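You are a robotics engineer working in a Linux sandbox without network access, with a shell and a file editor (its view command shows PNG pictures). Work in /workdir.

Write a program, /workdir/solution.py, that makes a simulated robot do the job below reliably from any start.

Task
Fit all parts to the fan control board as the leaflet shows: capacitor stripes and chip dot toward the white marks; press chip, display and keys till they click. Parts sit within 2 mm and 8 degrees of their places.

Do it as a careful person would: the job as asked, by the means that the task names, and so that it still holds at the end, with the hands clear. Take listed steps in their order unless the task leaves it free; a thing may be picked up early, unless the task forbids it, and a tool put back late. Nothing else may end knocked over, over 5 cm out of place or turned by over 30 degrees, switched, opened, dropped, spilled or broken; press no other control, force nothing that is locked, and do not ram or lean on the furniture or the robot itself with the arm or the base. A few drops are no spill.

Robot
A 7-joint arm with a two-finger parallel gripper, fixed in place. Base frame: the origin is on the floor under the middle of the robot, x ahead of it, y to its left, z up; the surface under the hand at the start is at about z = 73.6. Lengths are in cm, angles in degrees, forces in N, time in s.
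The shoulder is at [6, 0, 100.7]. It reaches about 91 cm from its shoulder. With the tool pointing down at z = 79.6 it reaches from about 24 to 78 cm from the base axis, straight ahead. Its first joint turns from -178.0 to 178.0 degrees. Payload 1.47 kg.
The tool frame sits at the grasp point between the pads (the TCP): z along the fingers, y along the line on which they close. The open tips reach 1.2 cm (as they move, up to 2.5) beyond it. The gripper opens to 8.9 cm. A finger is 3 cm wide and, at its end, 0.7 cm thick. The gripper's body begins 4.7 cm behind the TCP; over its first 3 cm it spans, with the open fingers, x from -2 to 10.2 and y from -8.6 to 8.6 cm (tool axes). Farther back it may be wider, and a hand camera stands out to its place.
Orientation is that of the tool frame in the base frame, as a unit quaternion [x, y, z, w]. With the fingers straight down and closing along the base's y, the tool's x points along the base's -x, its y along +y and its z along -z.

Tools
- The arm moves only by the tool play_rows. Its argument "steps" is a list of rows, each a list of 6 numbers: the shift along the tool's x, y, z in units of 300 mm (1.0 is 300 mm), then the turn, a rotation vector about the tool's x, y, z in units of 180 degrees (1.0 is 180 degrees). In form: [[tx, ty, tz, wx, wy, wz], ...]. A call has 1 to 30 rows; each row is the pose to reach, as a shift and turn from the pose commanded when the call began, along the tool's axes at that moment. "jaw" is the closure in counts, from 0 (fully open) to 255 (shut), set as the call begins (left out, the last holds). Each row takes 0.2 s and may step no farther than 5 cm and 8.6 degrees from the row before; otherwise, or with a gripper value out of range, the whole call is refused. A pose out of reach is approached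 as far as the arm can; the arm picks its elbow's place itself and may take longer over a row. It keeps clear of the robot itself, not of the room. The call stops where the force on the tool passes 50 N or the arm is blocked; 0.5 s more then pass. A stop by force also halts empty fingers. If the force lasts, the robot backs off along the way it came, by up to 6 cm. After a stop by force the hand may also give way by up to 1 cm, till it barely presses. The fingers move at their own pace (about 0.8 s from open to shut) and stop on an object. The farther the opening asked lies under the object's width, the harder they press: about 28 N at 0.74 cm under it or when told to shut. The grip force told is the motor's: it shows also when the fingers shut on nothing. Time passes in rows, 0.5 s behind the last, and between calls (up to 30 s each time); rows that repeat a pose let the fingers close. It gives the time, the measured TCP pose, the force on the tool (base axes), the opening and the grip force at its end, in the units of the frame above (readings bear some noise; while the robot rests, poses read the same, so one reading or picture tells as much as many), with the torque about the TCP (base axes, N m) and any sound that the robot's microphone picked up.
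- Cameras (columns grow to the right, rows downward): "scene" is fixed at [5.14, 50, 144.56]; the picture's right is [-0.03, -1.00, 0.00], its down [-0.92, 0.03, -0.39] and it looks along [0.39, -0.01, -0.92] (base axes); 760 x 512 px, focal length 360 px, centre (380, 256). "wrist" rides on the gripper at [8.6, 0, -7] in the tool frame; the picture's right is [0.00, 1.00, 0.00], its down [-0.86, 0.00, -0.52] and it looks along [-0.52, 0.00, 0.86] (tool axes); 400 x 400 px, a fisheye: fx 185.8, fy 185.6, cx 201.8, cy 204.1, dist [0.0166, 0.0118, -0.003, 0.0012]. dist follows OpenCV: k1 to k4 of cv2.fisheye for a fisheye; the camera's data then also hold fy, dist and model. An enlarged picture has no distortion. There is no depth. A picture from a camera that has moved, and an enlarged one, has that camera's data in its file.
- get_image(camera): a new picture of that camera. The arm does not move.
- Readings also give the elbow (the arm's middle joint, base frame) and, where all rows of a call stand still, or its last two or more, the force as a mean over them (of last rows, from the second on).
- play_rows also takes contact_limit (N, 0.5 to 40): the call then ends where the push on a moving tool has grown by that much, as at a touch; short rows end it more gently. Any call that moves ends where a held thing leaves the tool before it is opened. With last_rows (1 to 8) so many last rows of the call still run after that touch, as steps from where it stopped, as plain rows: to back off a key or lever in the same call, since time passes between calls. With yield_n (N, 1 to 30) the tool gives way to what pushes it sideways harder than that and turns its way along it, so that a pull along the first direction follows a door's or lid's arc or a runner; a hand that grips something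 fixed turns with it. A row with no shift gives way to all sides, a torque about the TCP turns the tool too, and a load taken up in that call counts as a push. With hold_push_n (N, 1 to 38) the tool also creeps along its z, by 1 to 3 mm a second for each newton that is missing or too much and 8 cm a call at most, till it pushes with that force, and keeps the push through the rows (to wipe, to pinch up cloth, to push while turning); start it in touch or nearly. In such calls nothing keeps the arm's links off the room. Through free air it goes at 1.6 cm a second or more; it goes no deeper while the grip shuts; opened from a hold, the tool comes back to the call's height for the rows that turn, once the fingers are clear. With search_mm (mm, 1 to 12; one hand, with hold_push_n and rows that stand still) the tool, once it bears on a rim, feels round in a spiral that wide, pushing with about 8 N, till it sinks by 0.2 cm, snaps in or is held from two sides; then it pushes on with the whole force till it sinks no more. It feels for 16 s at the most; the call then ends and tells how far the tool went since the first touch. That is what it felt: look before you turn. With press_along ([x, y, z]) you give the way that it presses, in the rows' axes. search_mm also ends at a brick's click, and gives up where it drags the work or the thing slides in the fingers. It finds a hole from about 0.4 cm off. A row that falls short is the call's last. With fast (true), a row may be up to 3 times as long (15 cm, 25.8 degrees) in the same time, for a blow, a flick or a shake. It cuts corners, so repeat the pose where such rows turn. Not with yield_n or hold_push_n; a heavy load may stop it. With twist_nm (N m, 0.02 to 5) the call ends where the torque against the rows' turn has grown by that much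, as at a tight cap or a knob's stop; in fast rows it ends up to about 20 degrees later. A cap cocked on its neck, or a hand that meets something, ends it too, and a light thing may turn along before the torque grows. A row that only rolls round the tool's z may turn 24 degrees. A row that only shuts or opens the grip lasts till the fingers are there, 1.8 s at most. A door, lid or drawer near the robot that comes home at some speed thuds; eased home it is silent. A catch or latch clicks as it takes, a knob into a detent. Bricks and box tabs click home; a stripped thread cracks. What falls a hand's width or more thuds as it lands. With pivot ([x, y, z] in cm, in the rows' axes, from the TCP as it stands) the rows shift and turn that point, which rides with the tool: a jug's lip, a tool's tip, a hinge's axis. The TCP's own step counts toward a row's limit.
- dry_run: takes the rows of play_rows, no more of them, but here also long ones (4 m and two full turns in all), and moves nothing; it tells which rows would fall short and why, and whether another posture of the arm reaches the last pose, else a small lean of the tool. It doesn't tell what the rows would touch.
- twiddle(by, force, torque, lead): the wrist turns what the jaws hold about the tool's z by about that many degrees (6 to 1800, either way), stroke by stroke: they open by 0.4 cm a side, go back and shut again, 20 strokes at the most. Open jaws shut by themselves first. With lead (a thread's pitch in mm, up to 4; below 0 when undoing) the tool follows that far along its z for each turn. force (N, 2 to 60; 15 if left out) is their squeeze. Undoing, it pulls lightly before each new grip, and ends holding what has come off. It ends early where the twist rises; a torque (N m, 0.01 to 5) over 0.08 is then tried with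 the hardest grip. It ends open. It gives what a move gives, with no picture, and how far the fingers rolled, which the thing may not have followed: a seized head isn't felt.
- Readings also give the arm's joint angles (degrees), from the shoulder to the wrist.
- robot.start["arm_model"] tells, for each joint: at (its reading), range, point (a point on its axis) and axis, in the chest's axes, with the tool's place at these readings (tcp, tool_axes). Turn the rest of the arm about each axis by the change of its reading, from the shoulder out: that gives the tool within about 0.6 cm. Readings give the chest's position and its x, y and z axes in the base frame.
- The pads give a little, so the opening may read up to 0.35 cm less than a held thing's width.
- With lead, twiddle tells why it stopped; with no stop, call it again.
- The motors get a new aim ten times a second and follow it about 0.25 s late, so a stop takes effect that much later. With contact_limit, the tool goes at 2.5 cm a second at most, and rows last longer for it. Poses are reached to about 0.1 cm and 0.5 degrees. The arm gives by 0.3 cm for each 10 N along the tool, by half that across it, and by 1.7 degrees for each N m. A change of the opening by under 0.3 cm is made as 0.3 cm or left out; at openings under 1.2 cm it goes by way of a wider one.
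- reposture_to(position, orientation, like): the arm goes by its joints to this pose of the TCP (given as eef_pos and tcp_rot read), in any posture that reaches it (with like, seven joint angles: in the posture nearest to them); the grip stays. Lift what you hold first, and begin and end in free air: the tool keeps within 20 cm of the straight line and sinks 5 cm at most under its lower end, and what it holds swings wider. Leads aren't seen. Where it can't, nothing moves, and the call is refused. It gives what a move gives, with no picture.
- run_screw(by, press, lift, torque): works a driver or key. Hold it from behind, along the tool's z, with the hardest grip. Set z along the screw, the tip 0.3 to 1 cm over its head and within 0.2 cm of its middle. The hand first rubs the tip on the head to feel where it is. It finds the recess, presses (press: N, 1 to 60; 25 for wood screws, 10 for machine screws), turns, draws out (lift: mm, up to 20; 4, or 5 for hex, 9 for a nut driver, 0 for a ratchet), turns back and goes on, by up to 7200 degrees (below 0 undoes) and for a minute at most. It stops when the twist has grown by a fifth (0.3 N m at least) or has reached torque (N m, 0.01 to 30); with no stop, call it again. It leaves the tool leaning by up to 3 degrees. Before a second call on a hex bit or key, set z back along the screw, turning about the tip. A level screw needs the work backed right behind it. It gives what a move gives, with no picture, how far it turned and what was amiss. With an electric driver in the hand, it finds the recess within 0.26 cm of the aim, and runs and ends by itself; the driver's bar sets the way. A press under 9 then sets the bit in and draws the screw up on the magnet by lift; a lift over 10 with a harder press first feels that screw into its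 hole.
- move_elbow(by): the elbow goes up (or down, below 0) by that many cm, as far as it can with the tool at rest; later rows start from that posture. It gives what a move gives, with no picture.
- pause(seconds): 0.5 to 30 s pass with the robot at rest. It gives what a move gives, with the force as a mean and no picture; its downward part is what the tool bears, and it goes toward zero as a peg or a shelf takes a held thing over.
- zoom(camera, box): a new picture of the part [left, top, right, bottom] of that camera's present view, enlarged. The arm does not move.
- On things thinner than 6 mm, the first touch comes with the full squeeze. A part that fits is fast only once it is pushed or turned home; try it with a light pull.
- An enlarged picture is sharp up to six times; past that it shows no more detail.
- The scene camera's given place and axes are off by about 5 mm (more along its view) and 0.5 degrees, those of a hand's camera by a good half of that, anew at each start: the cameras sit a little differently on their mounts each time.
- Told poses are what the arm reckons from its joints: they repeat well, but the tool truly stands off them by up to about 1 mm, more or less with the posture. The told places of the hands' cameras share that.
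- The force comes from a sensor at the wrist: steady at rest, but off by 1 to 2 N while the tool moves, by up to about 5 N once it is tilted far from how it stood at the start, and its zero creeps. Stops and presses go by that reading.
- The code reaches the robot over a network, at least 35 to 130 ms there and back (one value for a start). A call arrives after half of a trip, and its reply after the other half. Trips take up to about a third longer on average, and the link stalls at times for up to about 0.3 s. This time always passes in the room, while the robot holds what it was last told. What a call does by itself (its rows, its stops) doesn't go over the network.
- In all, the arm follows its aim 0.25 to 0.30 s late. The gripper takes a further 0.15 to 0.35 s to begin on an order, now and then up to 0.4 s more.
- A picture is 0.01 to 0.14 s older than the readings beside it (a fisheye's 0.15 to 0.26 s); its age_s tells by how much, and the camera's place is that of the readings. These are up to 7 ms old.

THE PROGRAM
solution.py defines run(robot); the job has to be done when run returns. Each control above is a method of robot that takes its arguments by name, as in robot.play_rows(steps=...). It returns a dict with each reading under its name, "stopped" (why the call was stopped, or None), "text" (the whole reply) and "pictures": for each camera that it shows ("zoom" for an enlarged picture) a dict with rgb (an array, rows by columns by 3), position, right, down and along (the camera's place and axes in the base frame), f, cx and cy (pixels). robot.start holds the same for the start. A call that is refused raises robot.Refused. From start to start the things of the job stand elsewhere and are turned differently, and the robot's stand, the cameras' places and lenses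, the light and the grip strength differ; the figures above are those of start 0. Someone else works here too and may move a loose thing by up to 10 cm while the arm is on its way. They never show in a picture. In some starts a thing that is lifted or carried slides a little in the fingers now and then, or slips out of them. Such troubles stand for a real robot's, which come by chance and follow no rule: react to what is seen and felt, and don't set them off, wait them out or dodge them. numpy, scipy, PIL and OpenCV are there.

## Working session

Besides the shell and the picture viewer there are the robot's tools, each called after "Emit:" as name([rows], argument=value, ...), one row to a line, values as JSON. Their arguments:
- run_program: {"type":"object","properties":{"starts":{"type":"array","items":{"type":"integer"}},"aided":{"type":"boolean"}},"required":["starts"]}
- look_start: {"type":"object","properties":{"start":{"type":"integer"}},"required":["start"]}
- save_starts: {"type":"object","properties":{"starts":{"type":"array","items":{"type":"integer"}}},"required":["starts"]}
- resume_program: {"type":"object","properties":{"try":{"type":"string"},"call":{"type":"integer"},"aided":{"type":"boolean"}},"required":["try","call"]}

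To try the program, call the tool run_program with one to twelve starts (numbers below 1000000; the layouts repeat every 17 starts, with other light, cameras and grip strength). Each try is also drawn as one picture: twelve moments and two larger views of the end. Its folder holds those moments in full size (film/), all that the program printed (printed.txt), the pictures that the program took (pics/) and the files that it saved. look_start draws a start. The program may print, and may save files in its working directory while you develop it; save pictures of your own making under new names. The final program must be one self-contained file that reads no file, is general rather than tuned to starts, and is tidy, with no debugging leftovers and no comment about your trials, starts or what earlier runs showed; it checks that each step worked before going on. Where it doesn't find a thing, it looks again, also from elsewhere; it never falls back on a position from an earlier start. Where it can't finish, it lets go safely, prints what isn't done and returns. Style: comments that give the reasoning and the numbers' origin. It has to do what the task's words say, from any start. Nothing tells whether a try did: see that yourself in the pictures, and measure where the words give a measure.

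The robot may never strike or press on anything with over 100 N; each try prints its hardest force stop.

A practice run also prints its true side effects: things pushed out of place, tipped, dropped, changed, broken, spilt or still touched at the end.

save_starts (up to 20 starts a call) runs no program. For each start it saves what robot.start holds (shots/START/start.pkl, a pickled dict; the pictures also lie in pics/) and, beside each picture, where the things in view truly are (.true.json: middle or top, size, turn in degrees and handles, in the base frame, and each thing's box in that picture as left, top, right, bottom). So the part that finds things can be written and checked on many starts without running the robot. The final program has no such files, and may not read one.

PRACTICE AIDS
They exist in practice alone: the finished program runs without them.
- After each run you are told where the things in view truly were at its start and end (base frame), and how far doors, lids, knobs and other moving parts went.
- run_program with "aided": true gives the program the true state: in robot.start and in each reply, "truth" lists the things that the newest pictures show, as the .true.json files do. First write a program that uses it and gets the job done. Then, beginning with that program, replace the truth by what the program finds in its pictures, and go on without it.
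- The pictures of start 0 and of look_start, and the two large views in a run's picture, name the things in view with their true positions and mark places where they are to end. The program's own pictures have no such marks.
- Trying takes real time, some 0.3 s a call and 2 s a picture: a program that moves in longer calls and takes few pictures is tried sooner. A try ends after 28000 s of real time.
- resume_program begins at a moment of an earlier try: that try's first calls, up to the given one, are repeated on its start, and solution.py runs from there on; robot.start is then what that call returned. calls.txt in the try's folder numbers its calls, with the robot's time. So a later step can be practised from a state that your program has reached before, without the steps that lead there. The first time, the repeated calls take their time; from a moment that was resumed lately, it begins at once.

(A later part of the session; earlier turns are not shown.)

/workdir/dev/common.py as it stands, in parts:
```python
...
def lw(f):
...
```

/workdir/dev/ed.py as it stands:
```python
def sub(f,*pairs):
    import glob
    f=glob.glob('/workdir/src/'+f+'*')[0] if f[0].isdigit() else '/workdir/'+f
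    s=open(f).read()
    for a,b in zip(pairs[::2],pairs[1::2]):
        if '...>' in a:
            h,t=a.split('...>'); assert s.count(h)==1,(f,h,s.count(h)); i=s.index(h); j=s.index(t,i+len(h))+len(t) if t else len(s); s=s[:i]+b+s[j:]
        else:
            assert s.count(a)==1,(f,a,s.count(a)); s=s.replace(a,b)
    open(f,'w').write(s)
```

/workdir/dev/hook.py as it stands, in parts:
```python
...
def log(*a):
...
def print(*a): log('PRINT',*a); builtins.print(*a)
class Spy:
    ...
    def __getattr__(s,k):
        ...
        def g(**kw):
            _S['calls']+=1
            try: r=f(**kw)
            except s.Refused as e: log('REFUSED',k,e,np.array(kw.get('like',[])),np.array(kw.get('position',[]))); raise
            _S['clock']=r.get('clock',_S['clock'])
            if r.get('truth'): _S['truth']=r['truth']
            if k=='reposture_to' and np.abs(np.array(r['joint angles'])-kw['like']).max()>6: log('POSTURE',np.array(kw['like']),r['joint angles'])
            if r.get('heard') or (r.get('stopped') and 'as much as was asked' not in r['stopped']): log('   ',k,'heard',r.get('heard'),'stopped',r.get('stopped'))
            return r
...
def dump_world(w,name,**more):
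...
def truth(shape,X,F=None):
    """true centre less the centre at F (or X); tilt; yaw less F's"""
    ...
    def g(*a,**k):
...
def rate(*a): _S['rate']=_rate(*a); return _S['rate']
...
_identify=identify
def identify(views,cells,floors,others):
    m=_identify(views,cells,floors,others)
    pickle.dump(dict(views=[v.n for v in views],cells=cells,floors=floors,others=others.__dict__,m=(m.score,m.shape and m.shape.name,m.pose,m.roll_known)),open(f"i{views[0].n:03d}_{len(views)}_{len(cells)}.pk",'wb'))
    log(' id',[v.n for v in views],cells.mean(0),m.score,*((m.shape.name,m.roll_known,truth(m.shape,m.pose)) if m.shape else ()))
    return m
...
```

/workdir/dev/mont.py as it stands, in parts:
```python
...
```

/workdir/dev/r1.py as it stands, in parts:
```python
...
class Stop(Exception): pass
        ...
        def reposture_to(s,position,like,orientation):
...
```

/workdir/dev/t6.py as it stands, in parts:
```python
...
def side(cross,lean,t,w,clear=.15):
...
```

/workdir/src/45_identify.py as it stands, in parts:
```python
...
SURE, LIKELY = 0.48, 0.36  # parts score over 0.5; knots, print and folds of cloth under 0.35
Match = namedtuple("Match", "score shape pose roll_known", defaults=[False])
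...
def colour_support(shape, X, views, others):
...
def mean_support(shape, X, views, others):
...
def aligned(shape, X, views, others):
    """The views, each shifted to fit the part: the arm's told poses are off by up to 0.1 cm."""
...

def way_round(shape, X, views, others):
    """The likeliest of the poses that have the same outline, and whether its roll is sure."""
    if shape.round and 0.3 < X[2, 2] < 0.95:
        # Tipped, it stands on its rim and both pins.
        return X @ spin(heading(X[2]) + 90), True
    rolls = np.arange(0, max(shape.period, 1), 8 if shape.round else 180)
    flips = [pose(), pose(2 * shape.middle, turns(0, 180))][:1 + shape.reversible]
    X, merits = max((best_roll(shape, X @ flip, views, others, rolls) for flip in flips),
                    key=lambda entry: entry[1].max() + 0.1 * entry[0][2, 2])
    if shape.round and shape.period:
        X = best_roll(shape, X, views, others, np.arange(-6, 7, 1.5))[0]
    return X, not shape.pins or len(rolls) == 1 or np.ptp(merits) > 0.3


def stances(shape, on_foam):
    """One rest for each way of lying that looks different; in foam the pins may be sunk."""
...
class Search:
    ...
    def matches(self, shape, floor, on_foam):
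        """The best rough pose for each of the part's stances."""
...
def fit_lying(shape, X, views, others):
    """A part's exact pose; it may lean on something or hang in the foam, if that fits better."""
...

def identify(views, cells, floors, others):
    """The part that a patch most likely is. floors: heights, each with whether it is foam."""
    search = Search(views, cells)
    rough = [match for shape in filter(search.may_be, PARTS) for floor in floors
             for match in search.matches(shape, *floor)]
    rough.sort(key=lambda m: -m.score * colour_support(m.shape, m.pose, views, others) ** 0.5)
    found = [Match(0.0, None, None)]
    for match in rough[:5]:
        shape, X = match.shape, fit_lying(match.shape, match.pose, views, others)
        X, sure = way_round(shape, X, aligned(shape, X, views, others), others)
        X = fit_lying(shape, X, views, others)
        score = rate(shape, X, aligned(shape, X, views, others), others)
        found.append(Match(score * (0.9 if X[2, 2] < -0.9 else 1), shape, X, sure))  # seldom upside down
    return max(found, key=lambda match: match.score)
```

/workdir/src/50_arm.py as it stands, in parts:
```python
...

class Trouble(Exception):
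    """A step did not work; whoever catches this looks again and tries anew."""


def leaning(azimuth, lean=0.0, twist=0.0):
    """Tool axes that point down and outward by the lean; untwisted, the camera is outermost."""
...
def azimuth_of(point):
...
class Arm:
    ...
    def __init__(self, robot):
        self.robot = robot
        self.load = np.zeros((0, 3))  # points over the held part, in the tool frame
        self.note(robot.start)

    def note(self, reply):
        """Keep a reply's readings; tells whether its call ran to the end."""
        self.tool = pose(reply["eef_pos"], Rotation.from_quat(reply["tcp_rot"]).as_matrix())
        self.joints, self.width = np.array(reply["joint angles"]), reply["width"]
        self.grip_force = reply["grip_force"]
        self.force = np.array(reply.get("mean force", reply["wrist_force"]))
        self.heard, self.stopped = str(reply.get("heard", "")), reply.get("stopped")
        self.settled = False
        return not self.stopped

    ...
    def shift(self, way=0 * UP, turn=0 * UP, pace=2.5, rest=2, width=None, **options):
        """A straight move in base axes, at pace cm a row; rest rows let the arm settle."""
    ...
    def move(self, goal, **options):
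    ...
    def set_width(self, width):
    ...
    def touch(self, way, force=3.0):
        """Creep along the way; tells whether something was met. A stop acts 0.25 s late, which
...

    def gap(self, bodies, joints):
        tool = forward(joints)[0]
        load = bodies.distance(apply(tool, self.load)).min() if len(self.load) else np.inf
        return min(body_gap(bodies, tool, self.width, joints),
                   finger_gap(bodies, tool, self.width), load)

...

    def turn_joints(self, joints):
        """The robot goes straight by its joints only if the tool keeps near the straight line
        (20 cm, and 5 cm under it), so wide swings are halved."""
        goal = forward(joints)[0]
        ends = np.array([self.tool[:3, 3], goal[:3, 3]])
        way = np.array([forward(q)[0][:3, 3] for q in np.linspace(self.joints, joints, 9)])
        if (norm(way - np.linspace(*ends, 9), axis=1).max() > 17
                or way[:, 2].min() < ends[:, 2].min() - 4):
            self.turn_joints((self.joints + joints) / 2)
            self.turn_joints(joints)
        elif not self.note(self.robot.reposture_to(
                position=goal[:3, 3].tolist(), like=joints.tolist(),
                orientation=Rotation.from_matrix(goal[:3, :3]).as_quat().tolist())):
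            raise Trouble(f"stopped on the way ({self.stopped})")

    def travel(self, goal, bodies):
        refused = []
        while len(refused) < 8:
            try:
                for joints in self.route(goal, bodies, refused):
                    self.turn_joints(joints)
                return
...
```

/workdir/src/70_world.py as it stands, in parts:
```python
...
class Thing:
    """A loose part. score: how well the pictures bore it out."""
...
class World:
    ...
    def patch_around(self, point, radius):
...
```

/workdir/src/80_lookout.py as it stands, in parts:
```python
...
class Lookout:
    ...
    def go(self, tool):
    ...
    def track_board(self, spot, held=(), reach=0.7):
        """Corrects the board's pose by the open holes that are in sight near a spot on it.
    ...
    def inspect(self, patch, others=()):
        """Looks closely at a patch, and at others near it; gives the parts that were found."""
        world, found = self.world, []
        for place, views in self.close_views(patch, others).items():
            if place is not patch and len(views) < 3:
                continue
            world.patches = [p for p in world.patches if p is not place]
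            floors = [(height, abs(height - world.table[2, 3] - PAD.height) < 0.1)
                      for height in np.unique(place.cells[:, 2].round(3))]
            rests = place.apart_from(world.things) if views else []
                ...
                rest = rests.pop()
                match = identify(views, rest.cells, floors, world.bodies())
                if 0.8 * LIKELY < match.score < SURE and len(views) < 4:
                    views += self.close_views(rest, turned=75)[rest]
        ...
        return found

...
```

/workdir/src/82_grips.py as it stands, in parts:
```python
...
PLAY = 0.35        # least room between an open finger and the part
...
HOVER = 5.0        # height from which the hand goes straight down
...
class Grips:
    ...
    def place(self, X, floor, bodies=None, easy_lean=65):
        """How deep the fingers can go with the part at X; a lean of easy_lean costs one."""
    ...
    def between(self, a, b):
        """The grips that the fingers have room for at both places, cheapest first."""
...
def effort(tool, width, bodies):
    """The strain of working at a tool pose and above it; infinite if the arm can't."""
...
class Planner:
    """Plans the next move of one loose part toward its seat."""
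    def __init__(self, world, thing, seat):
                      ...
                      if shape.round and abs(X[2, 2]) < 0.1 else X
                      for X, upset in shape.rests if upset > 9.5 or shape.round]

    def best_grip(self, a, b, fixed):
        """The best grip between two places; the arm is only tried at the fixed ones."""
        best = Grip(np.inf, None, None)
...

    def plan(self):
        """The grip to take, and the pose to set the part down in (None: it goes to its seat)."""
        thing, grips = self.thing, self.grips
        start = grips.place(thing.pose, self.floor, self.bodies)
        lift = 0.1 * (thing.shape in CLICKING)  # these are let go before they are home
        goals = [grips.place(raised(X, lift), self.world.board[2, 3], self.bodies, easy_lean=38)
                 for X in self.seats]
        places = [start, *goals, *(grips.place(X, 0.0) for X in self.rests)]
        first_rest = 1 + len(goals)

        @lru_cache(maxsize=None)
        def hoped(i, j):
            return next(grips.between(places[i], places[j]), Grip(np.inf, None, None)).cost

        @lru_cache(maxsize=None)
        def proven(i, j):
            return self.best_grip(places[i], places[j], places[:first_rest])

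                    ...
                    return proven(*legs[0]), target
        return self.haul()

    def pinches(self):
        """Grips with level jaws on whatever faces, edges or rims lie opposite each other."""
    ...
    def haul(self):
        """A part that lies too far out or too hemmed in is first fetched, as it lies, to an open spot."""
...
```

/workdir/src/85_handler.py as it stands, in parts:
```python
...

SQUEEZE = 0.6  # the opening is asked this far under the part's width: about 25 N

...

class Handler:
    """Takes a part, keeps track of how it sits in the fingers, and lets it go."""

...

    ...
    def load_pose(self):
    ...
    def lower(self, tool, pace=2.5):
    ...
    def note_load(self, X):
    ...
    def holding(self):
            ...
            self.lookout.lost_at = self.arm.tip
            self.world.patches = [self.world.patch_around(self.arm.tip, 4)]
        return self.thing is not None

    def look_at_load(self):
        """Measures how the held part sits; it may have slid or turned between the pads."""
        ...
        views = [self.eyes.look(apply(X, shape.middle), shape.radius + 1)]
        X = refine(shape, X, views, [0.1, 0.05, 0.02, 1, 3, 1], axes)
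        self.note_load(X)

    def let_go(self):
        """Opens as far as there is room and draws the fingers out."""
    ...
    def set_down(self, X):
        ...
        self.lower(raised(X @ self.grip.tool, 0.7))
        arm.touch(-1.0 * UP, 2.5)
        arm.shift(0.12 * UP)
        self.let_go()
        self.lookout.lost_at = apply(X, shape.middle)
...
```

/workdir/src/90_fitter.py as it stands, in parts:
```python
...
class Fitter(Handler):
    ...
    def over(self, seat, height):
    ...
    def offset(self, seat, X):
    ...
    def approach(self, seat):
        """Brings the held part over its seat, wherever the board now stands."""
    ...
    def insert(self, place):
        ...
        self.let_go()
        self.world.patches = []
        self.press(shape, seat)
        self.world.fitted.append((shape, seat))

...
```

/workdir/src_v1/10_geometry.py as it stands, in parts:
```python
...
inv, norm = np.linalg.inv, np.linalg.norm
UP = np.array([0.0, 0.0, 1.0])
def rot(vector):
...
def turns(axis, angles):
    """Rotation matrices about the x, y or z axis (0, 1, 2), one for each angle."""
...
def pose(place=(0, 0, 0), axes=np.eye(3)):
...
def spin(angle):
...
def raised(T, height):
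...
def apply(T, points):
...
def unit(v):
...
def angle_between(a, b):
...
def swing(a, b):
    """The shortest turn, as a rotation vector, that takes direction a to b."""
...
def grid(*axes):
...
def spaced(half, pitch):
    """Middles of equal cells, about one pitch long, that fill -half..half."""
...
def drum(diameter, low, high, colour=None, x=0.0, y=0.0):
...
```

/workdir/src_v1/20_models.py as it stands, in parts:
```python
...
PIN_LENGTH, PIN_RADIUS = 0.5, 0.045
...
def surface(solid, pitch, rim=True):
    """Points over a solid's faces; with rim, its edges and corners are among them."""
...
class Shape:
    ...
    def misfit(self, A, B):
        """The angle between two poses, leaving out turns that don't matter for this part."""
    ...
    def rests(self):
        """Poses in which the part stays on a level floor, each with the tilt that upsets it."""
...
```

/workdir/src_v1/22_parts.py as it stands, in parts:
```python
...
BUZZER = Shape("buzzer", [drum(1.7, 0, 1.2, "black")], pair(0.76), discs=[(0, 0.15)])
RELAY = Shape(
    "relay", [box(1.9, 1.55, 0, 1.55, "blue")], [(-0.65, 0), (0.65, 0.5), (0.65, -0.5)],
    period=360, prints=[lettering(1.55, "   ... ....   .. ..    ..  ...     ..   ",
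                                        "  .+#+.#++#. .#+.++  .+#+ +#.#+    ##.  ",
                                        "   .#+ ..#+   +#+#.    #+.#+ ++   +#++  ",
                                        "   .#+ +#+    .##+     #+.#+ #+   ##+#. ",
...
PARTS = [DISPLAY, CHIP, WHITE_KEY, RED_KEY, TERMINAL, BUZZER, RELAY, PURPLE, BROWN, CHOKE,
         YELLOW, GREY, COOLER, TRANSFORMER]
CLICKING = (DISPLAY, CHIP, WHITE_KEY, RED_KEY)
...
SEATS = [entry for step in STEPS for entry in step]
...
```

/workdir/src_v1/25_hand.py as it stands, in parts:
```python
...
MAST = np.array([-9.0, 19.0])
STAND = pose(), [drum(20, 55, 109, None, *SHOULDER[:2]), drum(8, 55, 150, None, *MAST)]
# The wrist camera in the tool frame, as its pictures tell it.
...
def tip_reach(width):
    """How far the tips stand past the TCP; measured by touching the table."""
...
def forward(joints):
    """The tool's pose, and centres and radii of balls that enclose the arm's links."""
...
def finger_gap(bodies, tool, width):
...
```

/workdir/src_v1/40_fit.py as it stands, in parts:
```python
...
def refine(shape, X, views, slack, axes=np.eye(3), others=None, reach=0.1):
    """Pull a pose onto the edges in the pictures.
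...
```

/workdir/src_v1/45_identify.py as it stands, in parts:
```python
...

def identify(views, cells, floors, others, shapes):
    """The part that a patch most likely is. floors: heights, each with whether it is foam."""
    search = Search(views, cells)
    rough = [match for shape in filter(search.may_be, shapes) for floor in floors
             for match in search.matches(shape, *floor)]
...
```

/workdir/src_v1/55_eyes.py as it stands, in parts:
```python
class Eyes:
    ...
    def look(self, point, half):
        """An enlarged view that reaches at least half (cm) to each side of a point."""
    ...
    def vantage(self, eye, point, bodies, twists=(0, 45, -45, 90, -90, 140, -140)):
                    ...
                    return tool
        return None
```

```bash
cd /workdir/dev; python3 - <<'E'
from ed import sub
sub('25','drum(20, 55, 109','drum(14, 55, 109')
sub('50',
'''    def turn_joints(self, joints):...>    def travel(''','''    def turn_joints(self, joints):
        """Wide swings are halved. The robot goes straight by its joints only if the tool keeps
        near the straight line (20 cm, and 5 cm under it), and refuses to swing a load far."""
        goal = forward(joints)[0]
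        ends = np.array([self.tool[:3, 3], goal[:3, 3]])
        way = np.array([forward(q)[0][:3, 3] for q in np.linspace(self.joints, joints, 9)])
        if (norm(way - np.linspace(*ends, 9), axis=1).max() < 17
                and way[:, 2].min() > ends[:, 2].min() - 4):
            try:
                if self.note(self.robot.reposture_to(
                        position=goal[:3, 3].tolist(), like=joints.tolist(),
                        orientation=Rotation.from_matrix(goal[:3, :3]).as_quat().tolist())):
                    return
                raise Trouble(f"stopped on the way ({self.stopped})")
            except self.robot.Refused:
                if np.abs(joints - self.joints).max() < 20:
                    raise
        self.turn_joints((self.joints + joints) / 2)
        self.turn_joints(joints)

    def travel(''',
'''        self.heard, self.stopped = str(reply.get("heard", "")), reply.get("stopped")
''','''        self.stopped = reply.get("stopped")
        self.clicked |= "snap" in str(reply.get("heard"))
''',
'''        self.note(robot.start)
''','''        self.clicked = False
        self.note(robot.start)
        self.zero = self.force  # the force read while nothing was touched
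''',
'''    def gap(self, bodies, joints):''','''    def push(self, force, done):
        """Bears down in steps, up to a force. Left alone the arm would also push sideways, with
        some 40 % of that, which shifts the board; so it gives way to the side."""
        for _ in range(14):
            push = self.force - self.zero
            if push[2] > force or done():
                break
            self.shift(GIVE * [*push[:2], -min(7, force + 3 - push[2])], pace=0.15)

    def ease(self, lift=0.0):
        """Takes the push off, and rises."""
        self.shift(GIVE * (self.force - self.zero) + lift * UP)

    def gap(self, bodies, joints):''',
'''class Trouble(''','''GIVE = np.array([0.015, 0.015, 0.04])  # cm for each newton: the arm's, and downward the pads' too


class Trouble(''')
sub('45','def identify(views, cells, floors, others):','def identify(views, cells, floors, others, shapes):','filter(search.may_be, PARTS)','filter(search.may_be, shapes)',
'''    rough = [match for shape...>        X = fit_lying(shape, X, views, others)
''','''    rough = [(match, floor - 9 * on_foam) for shape in filter(search.may_be, shapes)
             for floor, on_foam in floors for match in search.matches(shape, floor, on_foam)]
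    rough.sort(key=lambda entry: -entry[0].score * colour_support(*entry[0][1:3], views, others) ** 0.5)
    found = [Match(0.0, None, None)]
    for match, hard_floor in rough[:5]:
        shape, X = match.shape, fit_lying(match.shape, match.pose, views, others)
        X, sure = way_round(shape, X, aligned(shape, X, views, others), others, hard_floor)
        X = fit_lying(shape, X, views, others)
''',
'def way_round(shape, X, views, others):','def way_round(shape, X, views, others, hard_floor):',
'''    X, merits = max((best_roll''','''    flips = [flip for flip in flips if apply(X @ flip, UP * shape.foot)[2] > hard_floor - 0.25] or flips
    X, merits = max((best_roll''')
sub('70','''    def missing(self):...>.values())
''','''    def open_seats(self):
        return [(shape, place) for shape, place in SEATS
                if not any(np.allclose(X[:3, 3], place) for _, X in self.fitted)]

    def missing(self):
        """How many parts are neither fitted nor found for sure."""
        return sum((Counter(shape for shape, _ in self.open_seats())
                    - Counter(thing.shape for thing in self.things if thing.score > SURE)).values())
''')
sub('80','''                match = identify(views, rest.cells, floors, world.bodies())
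                if 0.8''','''                match = identify(views, rest.cells, floors, world.bodies(), shapes)
                if 0.8''','''                    match = identify(views, rest.cells, floors, world.bodies())
''','''                    match = identify(views, rest.cells, floors, world.bodies(), shapes)
''','''        world, found = self.world, []
''','''        world, found = self.world, []
        shapes = list(dict(world.open_seats()))
''')
sub('82','''    def plan(self):...>        first_rest = 1 + len(goals)
''','''    def plan(self):
        """The grip to take, and the pose to set the part down in (None: it goes to its seat).

        The smallest parts can only be turned over if they are let go a little above the table.
        """
        return self.search(0.0) or self.search(0.7) or self.haul()

    def search(self, drop):
        thing, grips = self.thing, self.grips
        start = grips.place(thing.pose, self.floor, self.bodies)
        lift = 0.1 * (thing.shape in CLICKING)  # these are let go before they are home
        fixed = [start] + [grips.place(raised(X, lift), self.world.board[2, 3], self.bodies, 38)
                           for X in self.seats]
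        sources = fixed + [grips.place(X, 0.0) for X in self.rests]
        places = fixed + [grips.place(raised(X, drop), 0.0) for X in self.rests]
        first_rest = len(fixed)
''','grips.between(places[i], places[j])','grips.between(sources[i], places[j])','self.best_grip(places[i], places[j], places[:first_rest])','self.best_grip(sources[i], places[j], fixed)',
'''        return self.haul()

''','''        return None

''',
'''                      for X, upset in shape.rests if upset > 9.5 or shape.round]
''','''                      for X, upset in shape.rests if upset > 9.5 or shape.round]
        if shape is BUZZER:
            self.rests.append(pose(UP * PIN_LENGTH))  # from there it only tips onto its rim
''')
sub('85','SQUEEZE = 0.6  # the opening is asked this far under the part\'s width: about 25 N','SQUEEZE = 0.75  # the opening is asked this far under the part\'s width, for the full grip',
'''            self.world.patches = [self.world.patch_around(self.arm.tip, 4)]
''','''            self.world.patches = []
''',
'''        X = refine(shape, X, views, [0.1, 0.05, 0.02, 1, 3, 1], axes)
        self.note_load(X)
''','''        self.note_load(fit_held(shape, X, views, axes))
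''',
'''        arm.touch(-1.0 * UP, 2.5)
        arm.shift(0.12 * UP)
''','''        arm.touch(-1.0 * UP, 2.5)
''',
'''class Handler:''','''def fit_held(shape, X, views, axes):
    """The pose of a part between the pads, from a picture and the pose that it had before.

    One picture tells little of distance and tilt, so these change only if that fits clearly better.
    """
    middle = apply(X, shape.middle)
    sight = rot(swing(UP, middle - views[0].eye))
    same = refine(shape, X, views, [0.1, 0.1, 0.003, 0.1, 0.1, 0.5], sight)
    slid = [refine(shape, pose(middle + axes @ [x, 0, z], rot(axes[:, 1] * turn)) @ pose(-middle) @ X,
                   views, [0.15, 0.03, 0.15, 0.5, 8, 0.5], axes, reach=0.15)
            for x, z, turn in product((-0.3, 0, 0.3), (-0.3, 0, 0.3), (-15, 0, 15))]
    supports = [mean_support(shape, Y, views, None) for Y in slid]
    if max(supports) > 1.15 * mean_support(shape, same, views, None):
        return slid[np.argmax(supports)]
    return same


class Handler:''')
sub('90','''    def enter(self, seat):...>    def recover(self):''','''    def tap(self, seat, aside):
        """Bears the held part lightly down, aside of its seat; gives where it came to rest."""
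        arm = self.arm
        arm.move(pose(aside) @ self.over(seat, 0.85), pace=0.4)
        arm.zero = arm.force
        arm.move(pose(aside) @ self.over(seat, 0.12), pace=0.15)
        log('   tap', self.offset(seat, self.load_pose), arm.force - arm.zero)
        return self.load_pose[:3, 3] - (self.world.board @ seat)[:3, 3]

    def enter(self, seat):
        """Feels the held part's pins into their holes; tells whether it sank."""
        arm, shape = self.arm, self.thing.shape

        def height():
            return self.offset(seat, self.load_pose)[2]

        self.lower(self.over(seat, 1.6))
        self.look_at_load()
        self.lower(self.over(seat, 0.9))
        across = unit(arm.tool[:3, 1] * [1, 1, 0])
        spots = grid(spaced(0.45, 0.03), spaced(0.45, 0.03), [0])
        odds = np.exp(-0.5 * ((norm(spots, axis=1) / 0.14) ** 2 + (spots @ across / 0.14) ** 2))
        rim = max(self.tap(seat, 0.3 * across)[2], 0.3)
        sunk = rim - (0.11 if shape in CLICKING else 0.2)
        for _ in range(14):
            if height() < sunk or arm.clicked:
                break
            arm.ease(0.4)
            at = self.tap(seat, spots[odds.argmax()])
            odds *= 1 - 0.9 * np.exp(-(norm((spots - at)[:, :2], axis=1) / 0.09) ** 4)
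            if at[2] > sunk and (shape is RELAY or at[2] < rim - 0.05):
                arm.push(22 if arm.tool[2, 2] < -0.93 else 14, lambda: height() < sunk - 0.05)
                log('   pushed', self.offset(seat, self.load_pose), arm.force - arm.zero)
                self.look_at_load()
        entered = height() < sunk or arm.clicked
        arm.ease()
        log('   eased', self.offset(seat, self.load_pose), arm.force - arm.zero)
        return entered

    def press(self, shape, seat):
        arm, world = self.arm, self.world
        top, bodies = apply(world.board @ seat, UP * shape.height), world.bodies()
        for lean in (0, 12, -12, 25, -25):
            # Where the arm has to lean, it presses with the lower edge of the shut tips.
            tools = [pose(top, leaning(azimuth_of(top) + yaw) @ turns(0, lean))
                     @ pose([0, -0.6 * np.sign(lean), -tip_reach(0)]) for yaw in range(0, 360, 30)]
            efforts = [effort(T, -2 * PLAY, bodies) - min(finger_gap(bodies, T, 0), 0.6) for T in tools]
            if min(efforts) < np.inf:
                break
        tool = tools[np.argmin(efforts)]
        self.lookout.go(raised(tool, HOVER))
        self.lookout.track_board(seat[:3, 3], [(world.board @ seat, shape.hull)])
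        X = self.look_at_seat(shape, seat)
        moved = apply(world.board @ seat, UP * shape.height) - top
        tool, top = pose(moved) @ tool, top + moved
        arm.set_width(0)
        self.lower(raised(tool, 1.6))
        self.lower(raised(tool, 0.7))
        arm.zero = arm.force
        arm.touch(-1.0 * UP)
        log('   top', arm.tool[:3, 3] - tool[:3, 3])
        arm.push(38 if shape in CLICKING else 30, lambda: arm.clicked and shape in CLICKING)
        log('   pressed', arm.tool[:3, 3] - tool[:3, 3], arm.force - arm.zero, arm.clicked)
        arm.ease(HOVER)
        arm.set_width(4)
        X = self.look_at_seat(shape, seat)

    def look_at_seat(self, shape, seat):
        X, others = self.world.board @ seat, self.world.bodies()
        views = [self.eyes.look(apply(X, shape.middle), shape.radius + 1)]
        X = refine(shape, X, views, [0.03, 0.03, 0.3, 3, 3, 3], others=others, reach=0.15)
        log('   seat', self.offset(seat, X), shape.misfit(X, self.world.board @ seat), rate(shape, X, views, others), truth(shape, X, self.world.board @ seat))
        dump_world(self.world, f'e{views[0].n:03d}', shape=shape.name, seat=seat)
        return X

    def insert(self, place):
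        shape, self.arm.clicked = self.thing.shape, False
        for _ in range(3):
            seat = self.approach(place)
            if self.enter(seat):
                break
            self.arm.shift(HOVER * UP)
        else:
            raise Trouble(f"the {shape.name} does not go in")
        self.let_go()
        self.world.patches = []
        self.press(shape, seat)
        self.world.fitted.append((shape, seat))

    def recover(self):''')
sub('dev/hook.py',"            _S['calls']+=1\n","","            _S['clock']=r.get","            _S['calls']+=1\n            _S['clock']=r.get",
'def identify(views,cells,floors,others):\n    m=_identify(views,cells,floors,others)','def identify(views,cells,floors,others,shapes):\n    m=_identify(views,cells,floors,others,shapes)',"max()>6: log('POSTURE'","max()>12: log('POSTURE'")
E
cat > p3.py <<'E'
from common import *
def job(a):
    shape,seat=SEATS[a]; w=lw('../runs/019_start9/p0323.pk'); w.things=[]; w.fitted=[(s,pose(p)) for s,p in SEATS[:a]]; out=[]
    rng=np.random.default_rng(a)
    for X in stances(shape,False):
        X=spin(rng.uniform(0,360))@X@spin(rng.uniform(0,360)*(shape.round and abs(X[2,2])<.1)); X[:3,3]+=[58,30,w.table[2,3]]; t=Thing(1,shape,X,True); w.things=[t]; s=f'{shape.name[:8]} t{angle_between(X[:3,2],UP):.0f}x{abs(X[2,0]):.0f}'; t0=time.time()
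        for _ in range(5):
            try: g,Y=Planner(w,t,seat).plan()
            except Trouble: s+=' FAIL'; break
            if Y is None: s+=f' seat c{g.cost:.1f}'; break
            low=apply(Y,np.vstack([surface(h,.2) for h in shape.hull]))[:,2].min()-w.table[2,3]
            s+=f' >t{angle_between(Y[:3,2],UP):.0f}{"d"*int(low>.3)} c{g.cost:.1f}'; t.pose=raised(Y,-low)
        out.append(s+f' {time.time()-t0:.1f}s')
    return '\n'.join(out)
if __name__=='__main__':
    for s in Pool(2).imap(job,[0,1,3,5,6,7,9,12,14,15,16,17,18,19]): print(s)
E
python3 p3.py
```

```text
display t90x1 >t90 c0.8 seat c2.9 0.2s
display t90x0 seat c4.1 0.0s
display t0x0 seat c1.1 0.1s
display t180x0 >t90 c3.6 seat c2.9 0.1s
chip t90x1 >t0d c2.2 seat c1.5 0.2s
chip t90x0 >t90 c1.0 >t0 c7.2 seat c1.6 0.1s
chip t0x0 seat c1.5 0.0s
chip t180x0 >t180 c1.3 >t90d c8.5 >t0 c7.2 seat c1.6 0.8s
white ke t90x0 >t90 c0.9 seat c5.3 0.4s
white ke t0x0 seat c1.3 0.5s
white ke t180x0 >t90d c9.1 seat c5.3 0.5s
red key t90x0 >t90 c0.8 seat c5.3 0.4s
red key t0x0 seat c1.4 0.8s
red key t180x0 >t180 c0.6 >t180 c0.6 >t180 c0.6 >t180 c0.6 >t180 c0.6 7.4s
terminal t90x1 >t90 c0.7 seat c2.5 0.2s
terminal t49x1 seat c1.4 0.1s
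terminal t90x0 seat c5.9 0.0s
terminal t180x0 >t90 c1.9 seat c2.5 0.1s
buzzer t90x1 >t90 c1.1 >t0 c4.1 seat c1.3 0.5s
buzzer t31x0 seat c1.6 0.2s
buzzer t180x0 >t90d c4.3 >t31 c2.2 seat c1.6 0.6s
relay t90x1 seat c4.6 0.1s
relay t90x0 >t0 c2.0 seat c0.9 0.1s
relay t0x0 seat c0.9 0.1s
relay t180x0 >t90 c2.1 >t0 c1.8 seat c0.9 0.3s
purple c t90x1 >t90 c1.5 seat c7.7 0.2s
purple c t180x0 >t90 c4.5 seat c5.2 0.3s
brown ca t90x1 >t90d c1.3 seat c3.9 0.4s
brown ca t180x0 >t90 c3.1 seat c3.6 0.4s
choke t90x0 >t90 c1.1 seat c4.2 0.2s
choke t180x0 >t90 c3.6 seat c4.4 0.5s
yellow c t90x1 >t90 c0.7 seat c2.4 0.2s
yellow c t90x0 >t90 c0.8 seat c3.1 0.1s
yellow c t180x0 >t90 c1.8 seat c2.6 0.2s
grey cap t90x1 seat c2.4 0.1s
grey cap t90x0 seat c3.9 0.0s
grey cap t180x0 >t90 c1.7 seat c2.3 0.1s
cooler t90x1 >t90 c0.7 seat c2.4 0.2s
cooler t90x0 >t90 c0.7 seat c2.6 0.1s
cooler t180x0 >t90 c1.7 seat c2.4 0.2s
transfor t90x1 >t90 c0.6 seat c2.5 0.2s
transfor t91x0 >t91 c0.7 seat c2.5 0.1s
transfor t143x0 >t91 c1.2 seat c2.6 0.1s
transfor t0x0 seat c0.9 0.1s
transfor t180x0 >t90 c1.6 seat c2.5 0.1s
```

```bash
cd /workdir && wc -l src/*.py dev/*.py && cat src/90_fitter.py
```

```text
    14 src/00_head.py
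   145 src/10_geometry.py
   147 src/20_models.py
   130 src/22_parts.py
   114 src/25_hand.py
   132 src/30_view.py
    73 src/40_fit.py
   192 src/45_identify.py
   160 src/50_arm.py
    42 src/55_eyes.py
   108 src/60_furniture.py
    81 src/62_board.py
   106 src/64_patches.py
    84 src/70_world.py
   244 src/80_lookout.py
   260 src/82_grips.py
   146 src/85_handler.py
   168 src/90_fitter.py
    69 dev/ba.py
    44 dev/base0.py
    78 dev/base1.py
    16 dev/base2.py
    38 dev/cal0.py
    35 dev/common.py
    82 dev/dims.py
    43 dev/dims2.py
    10 dev/ed.py
    83 dev/hook.py
    10 dev/k1.py
    11 dev/k2.py
    17 dev/mont.py
    26 dev/p1.py
    28 dev/p2.py
    16 dev/p3.py
     8 dev/q1.py
    15 dev/q2.py
     4 dev/q3.py
    22 dev/q4.py
    18 dev/q5.py
    17 dev/r1.py
    12 dev/r10.py
    16 dev/r11.py
     9 dev/r2.py
     5 dev/r3.py
    25 dev/r4.py
    10 dev/r5.py
    10 dev/r6.py
    15 dev/r7.py
    10 dev/r8.py
    13 dev/r9.py
     7 dev/res.py
    21 dev/t1.py
    31 dev/t10.py
    18 dev/t11.py
    10 dev/t12.py
    29 dev/t2.py
    29 dev/t3.py
    15 dev/t3b.py
    41 dev/t4.py
    31 dev/t5.py
    26 dev/t6.py
     7 dev/t7.py
    15 dev/t8.py
    18 dev/t9.py
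  3459 total


# ---------------------------------------------------------------------------
# Fitting
# ---------------------------------------------------------------------------

class Fitter(Handler):

    def best_seat(self, seat):
        """Of the poses in which the held part fits its seat, the easiest for the arm (board frame)."""
        world, grip, bodies = self.world, self.grip, self.world.bodies()
        poses = [pose(seat) @ spin(roll) for roll in range(0, 360, self.thing.shape.period or 30)]
        efforts = [effort(raised(world.board @ X @ grip.tool, 0.15), grip.width, bodies) for X in poses]
        if np.isinf(min(efforts)):
            raise Trouble(f"the {self.thing.shape.name} sits badly in the fingers")
        return poses[np.argmin(efforts)]

    def over(self, seat, height):
        return raised(self.world.board @ seat @ self.grip.tool, height)

    def offset(self, seat, X):
        return apply(inv(self.world.board @ seat), X[:3, 3])

    def approach(self, seat):
        """Brings the held part over its seat, wherever the board now stands."""
        X = self.best_seat(seat)
        self.lookout.go(self.over(X, HOVER))
        if not self.lookout.track_board(seat, [(self.load_pose, self.thing.shape.hull)]):
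            self.lookout.locate_board()
            X = self.best_seat(seat)
            self.lookout.go(self.over(X, HOVER))
            self.lookout.track_board(seat, [(self.load_pose, self.thing.shape.hull)])
        self.look_at_load()
        return X

    def tap(self, seat, aside):
        """Bears the held part lightly down, aside of its seat; gives where it came to rest."""
        arm = self.arm
        arm.move(pose(aside) @ self.over(seat, 0.85), pace=0.4)
        arm.zero = arm.force
        arm.move(pose(aside) @ self.over(seat, 0.12), pace=0.15)
        log('   tap', self.offset(seat, self.load_pose), arm.force - arm.zero)
        return self.load_pose[:3, 3] - (self.world.board @ seat)[:3, 3]

    def enter(self, seat):
        """Feels the held part's pins into their holes; tells whether it sank."""
        arm, shape = self.arm, self.thing.shape

        def height():
            return self.offset(seat, self.load_pose)[2]

        self.lower(self.over(seat, 1.6))
        self.look_at_load()
        self.lower(self.over(seat, 0.9))
        across = unit(arm.tool[:3, 1] * [1, 1, 0])
        spots = grid(spaced(0.45, 0.03), spaced(0.45, 0.03), [0])
        odds = np.exp(-0.5 * ((norm(spots, axis=1) / 0.14) ** 2 + (spots @ across / 0.14) ** 2))
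        rim = max(self.tap(seat, 0.3 * across)[2], 0.3)
        sunk = rim - (0.11 if shape in CLICKING else 0.2)
        for _ in range(14):
            if height() < sunk or arm.clicked:
                break
            arm.ease(0.4)
            at = self.tap(seat, spots[odds.argmax()])
            odds *= 1 - 0.9 * np.exp(-(norm((spots - at)[:, :2], axis=1) / 0.09) ** 4)
            if at[2] > sunk and (shape is RELAY or at[2] < rim - 0.05):
                arm.push(22 if arm.tool[2, 2] < -0.93 else 14, lambda: height() < sunk - 0.05)
                log('   pushed', self.offset(seat, self.load_pose), arm.force - arm.zero)
                self.look_at_load()
        entered = height() < sunk or arm.clicked
        arm.ease()
        log('   eased', self.offset(seat, self.load_pose), arm.force - arm.zero)
        return entered

    def press(self, shape, seat):
        arm, world = self.arm, self.world
        top, bodies = apply(world.board @ seat, UP * shape.height), world.bodies()
        for lean in (0, 12, -12, 25, -25):
            # Where the arm has to lean, it presses with the lower edge of the shut tips.
            tools = [pose(top, leaning(azimuth_of(top) + yaw) @ turns(0, lean))
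                     @ pose([0, -0.6 * np.sign(lean), -tip_reach(0)]) for yaw in range(0, 360, 30)]
            efforts = [effort(T, -2 * PLAY, bodies) - min(finger_gap(bodies, T, 0), 0.6) for T in tools]
            if min(efforts) < np.inf:
                break
        tool = tools[np.argmin(efforts)]
        self.lookout.go(raised(tool, HOVER))
        self.lookout.track_board(seat[:3, 3], [(world.board @ seat, shape.hull)])
        X = self.look_at_seat(shape, seat)
        moved = apply(world.board @ seat, UP * shape.height) - top
        tool, top = pose(moved) @ tool, top + moved
        arm.set_width(0)
        self.lower(raised(tool, 1.6))
        self.lower(raised(tool, 0.7))
        arm.zero = arm.force
        arm.touch(-1.0 * UP)
        log('   top', arm.tool[:3, 3] - tool[:3, 3])
        arm.push(38 if shape in CLICKING else 30, lambda: arm.clicked and shape in CLICKING)
        log('   pressed', arm.tool[:3, 3] - tool[:3, 3], arm.force - arm.zero, arm.clicked)
        arm.ease(HOVER)
        arm.set_width(4)
        X = self.look_at_seat(shape, seat)

    def look_at_seat(self, shape, seat):
        X, others = self.world.board @ seat, self.world.bodies()
        views = [self.eyes.look(apply(X, shape.middle), shape.radius + 1)]
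        X = refine(shape, X, views, [0.03, 0.03, 0.3, 3, 3, 3], others=others, reach=0.15)
        log('   seat', self.offset(seat, X), shape.misfit(X, self.world.board @ seat), rate(shape, X, views, others), truth(shape, X, self.world.board @ seat))
        dump_world(self.world, f'e{views[0].n:03d}', shape=shape.name, seat=seat)
        return X

    def insert(self, place):
        shape, self.arm.clicked = self.thing.shape, False
        for _ in range(3):
            seat = self.approach(place)
            if self.enter(seat):
                break
            self.arm.shift(HOVER * UP)
        else:
            raise Trouble(f"the {shape.name} does not go in")
        self.let_go()
        self.world.patches = []
        self.press(shape, seat)
        self.world.fitted.append((shape, seat))

    def recover(self):
        """Gets the hand clear and empty after a trouble."""
        if self.arm.tip[2] < self.world.board[2, 3] + HOVER:
            self.arm.shift(HOVER * UP)
        if self.holding():
            self.set_down(self.thing.pose)

    def fit(self, shape, place):
        troubles = 0
        for _ in range(12):
            try:
                thing = self.lookout.find(shape)
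                if shape is DISPLAY and thing.pose[:3, 0] @ self.world.table[:3, 0] < 0:
                    thing.pose = thing.pose @ spin(180)
                grip, rest = Planner(self.world, thing, place).plan()
                self.pick(thing, grip)
                if rest is None:
                    self.insert(place)
                    return True
                self.set_down(rest)
            except Trouble as trouble:
                print(f"{shape.name}: {trouble}")
                self.recover()
                troubles += 1
                if troubles > 3:
                    break
        return False

    def work(self):
        for _ in range(3):
            try:
                self.lookout.find_furniture()
                self.lookout.calibrate()
                self.lookout.survey()
                break
            except Trouble as trouble:
                print(trouble)
        for shape, place in SEATS[len(self.world.fitted):]:
            self.fit(shape, place)


def run(robot):
    arm = Arm(robot)
    Fitter(Lookout(arm, Eyes(arm))).work()
```

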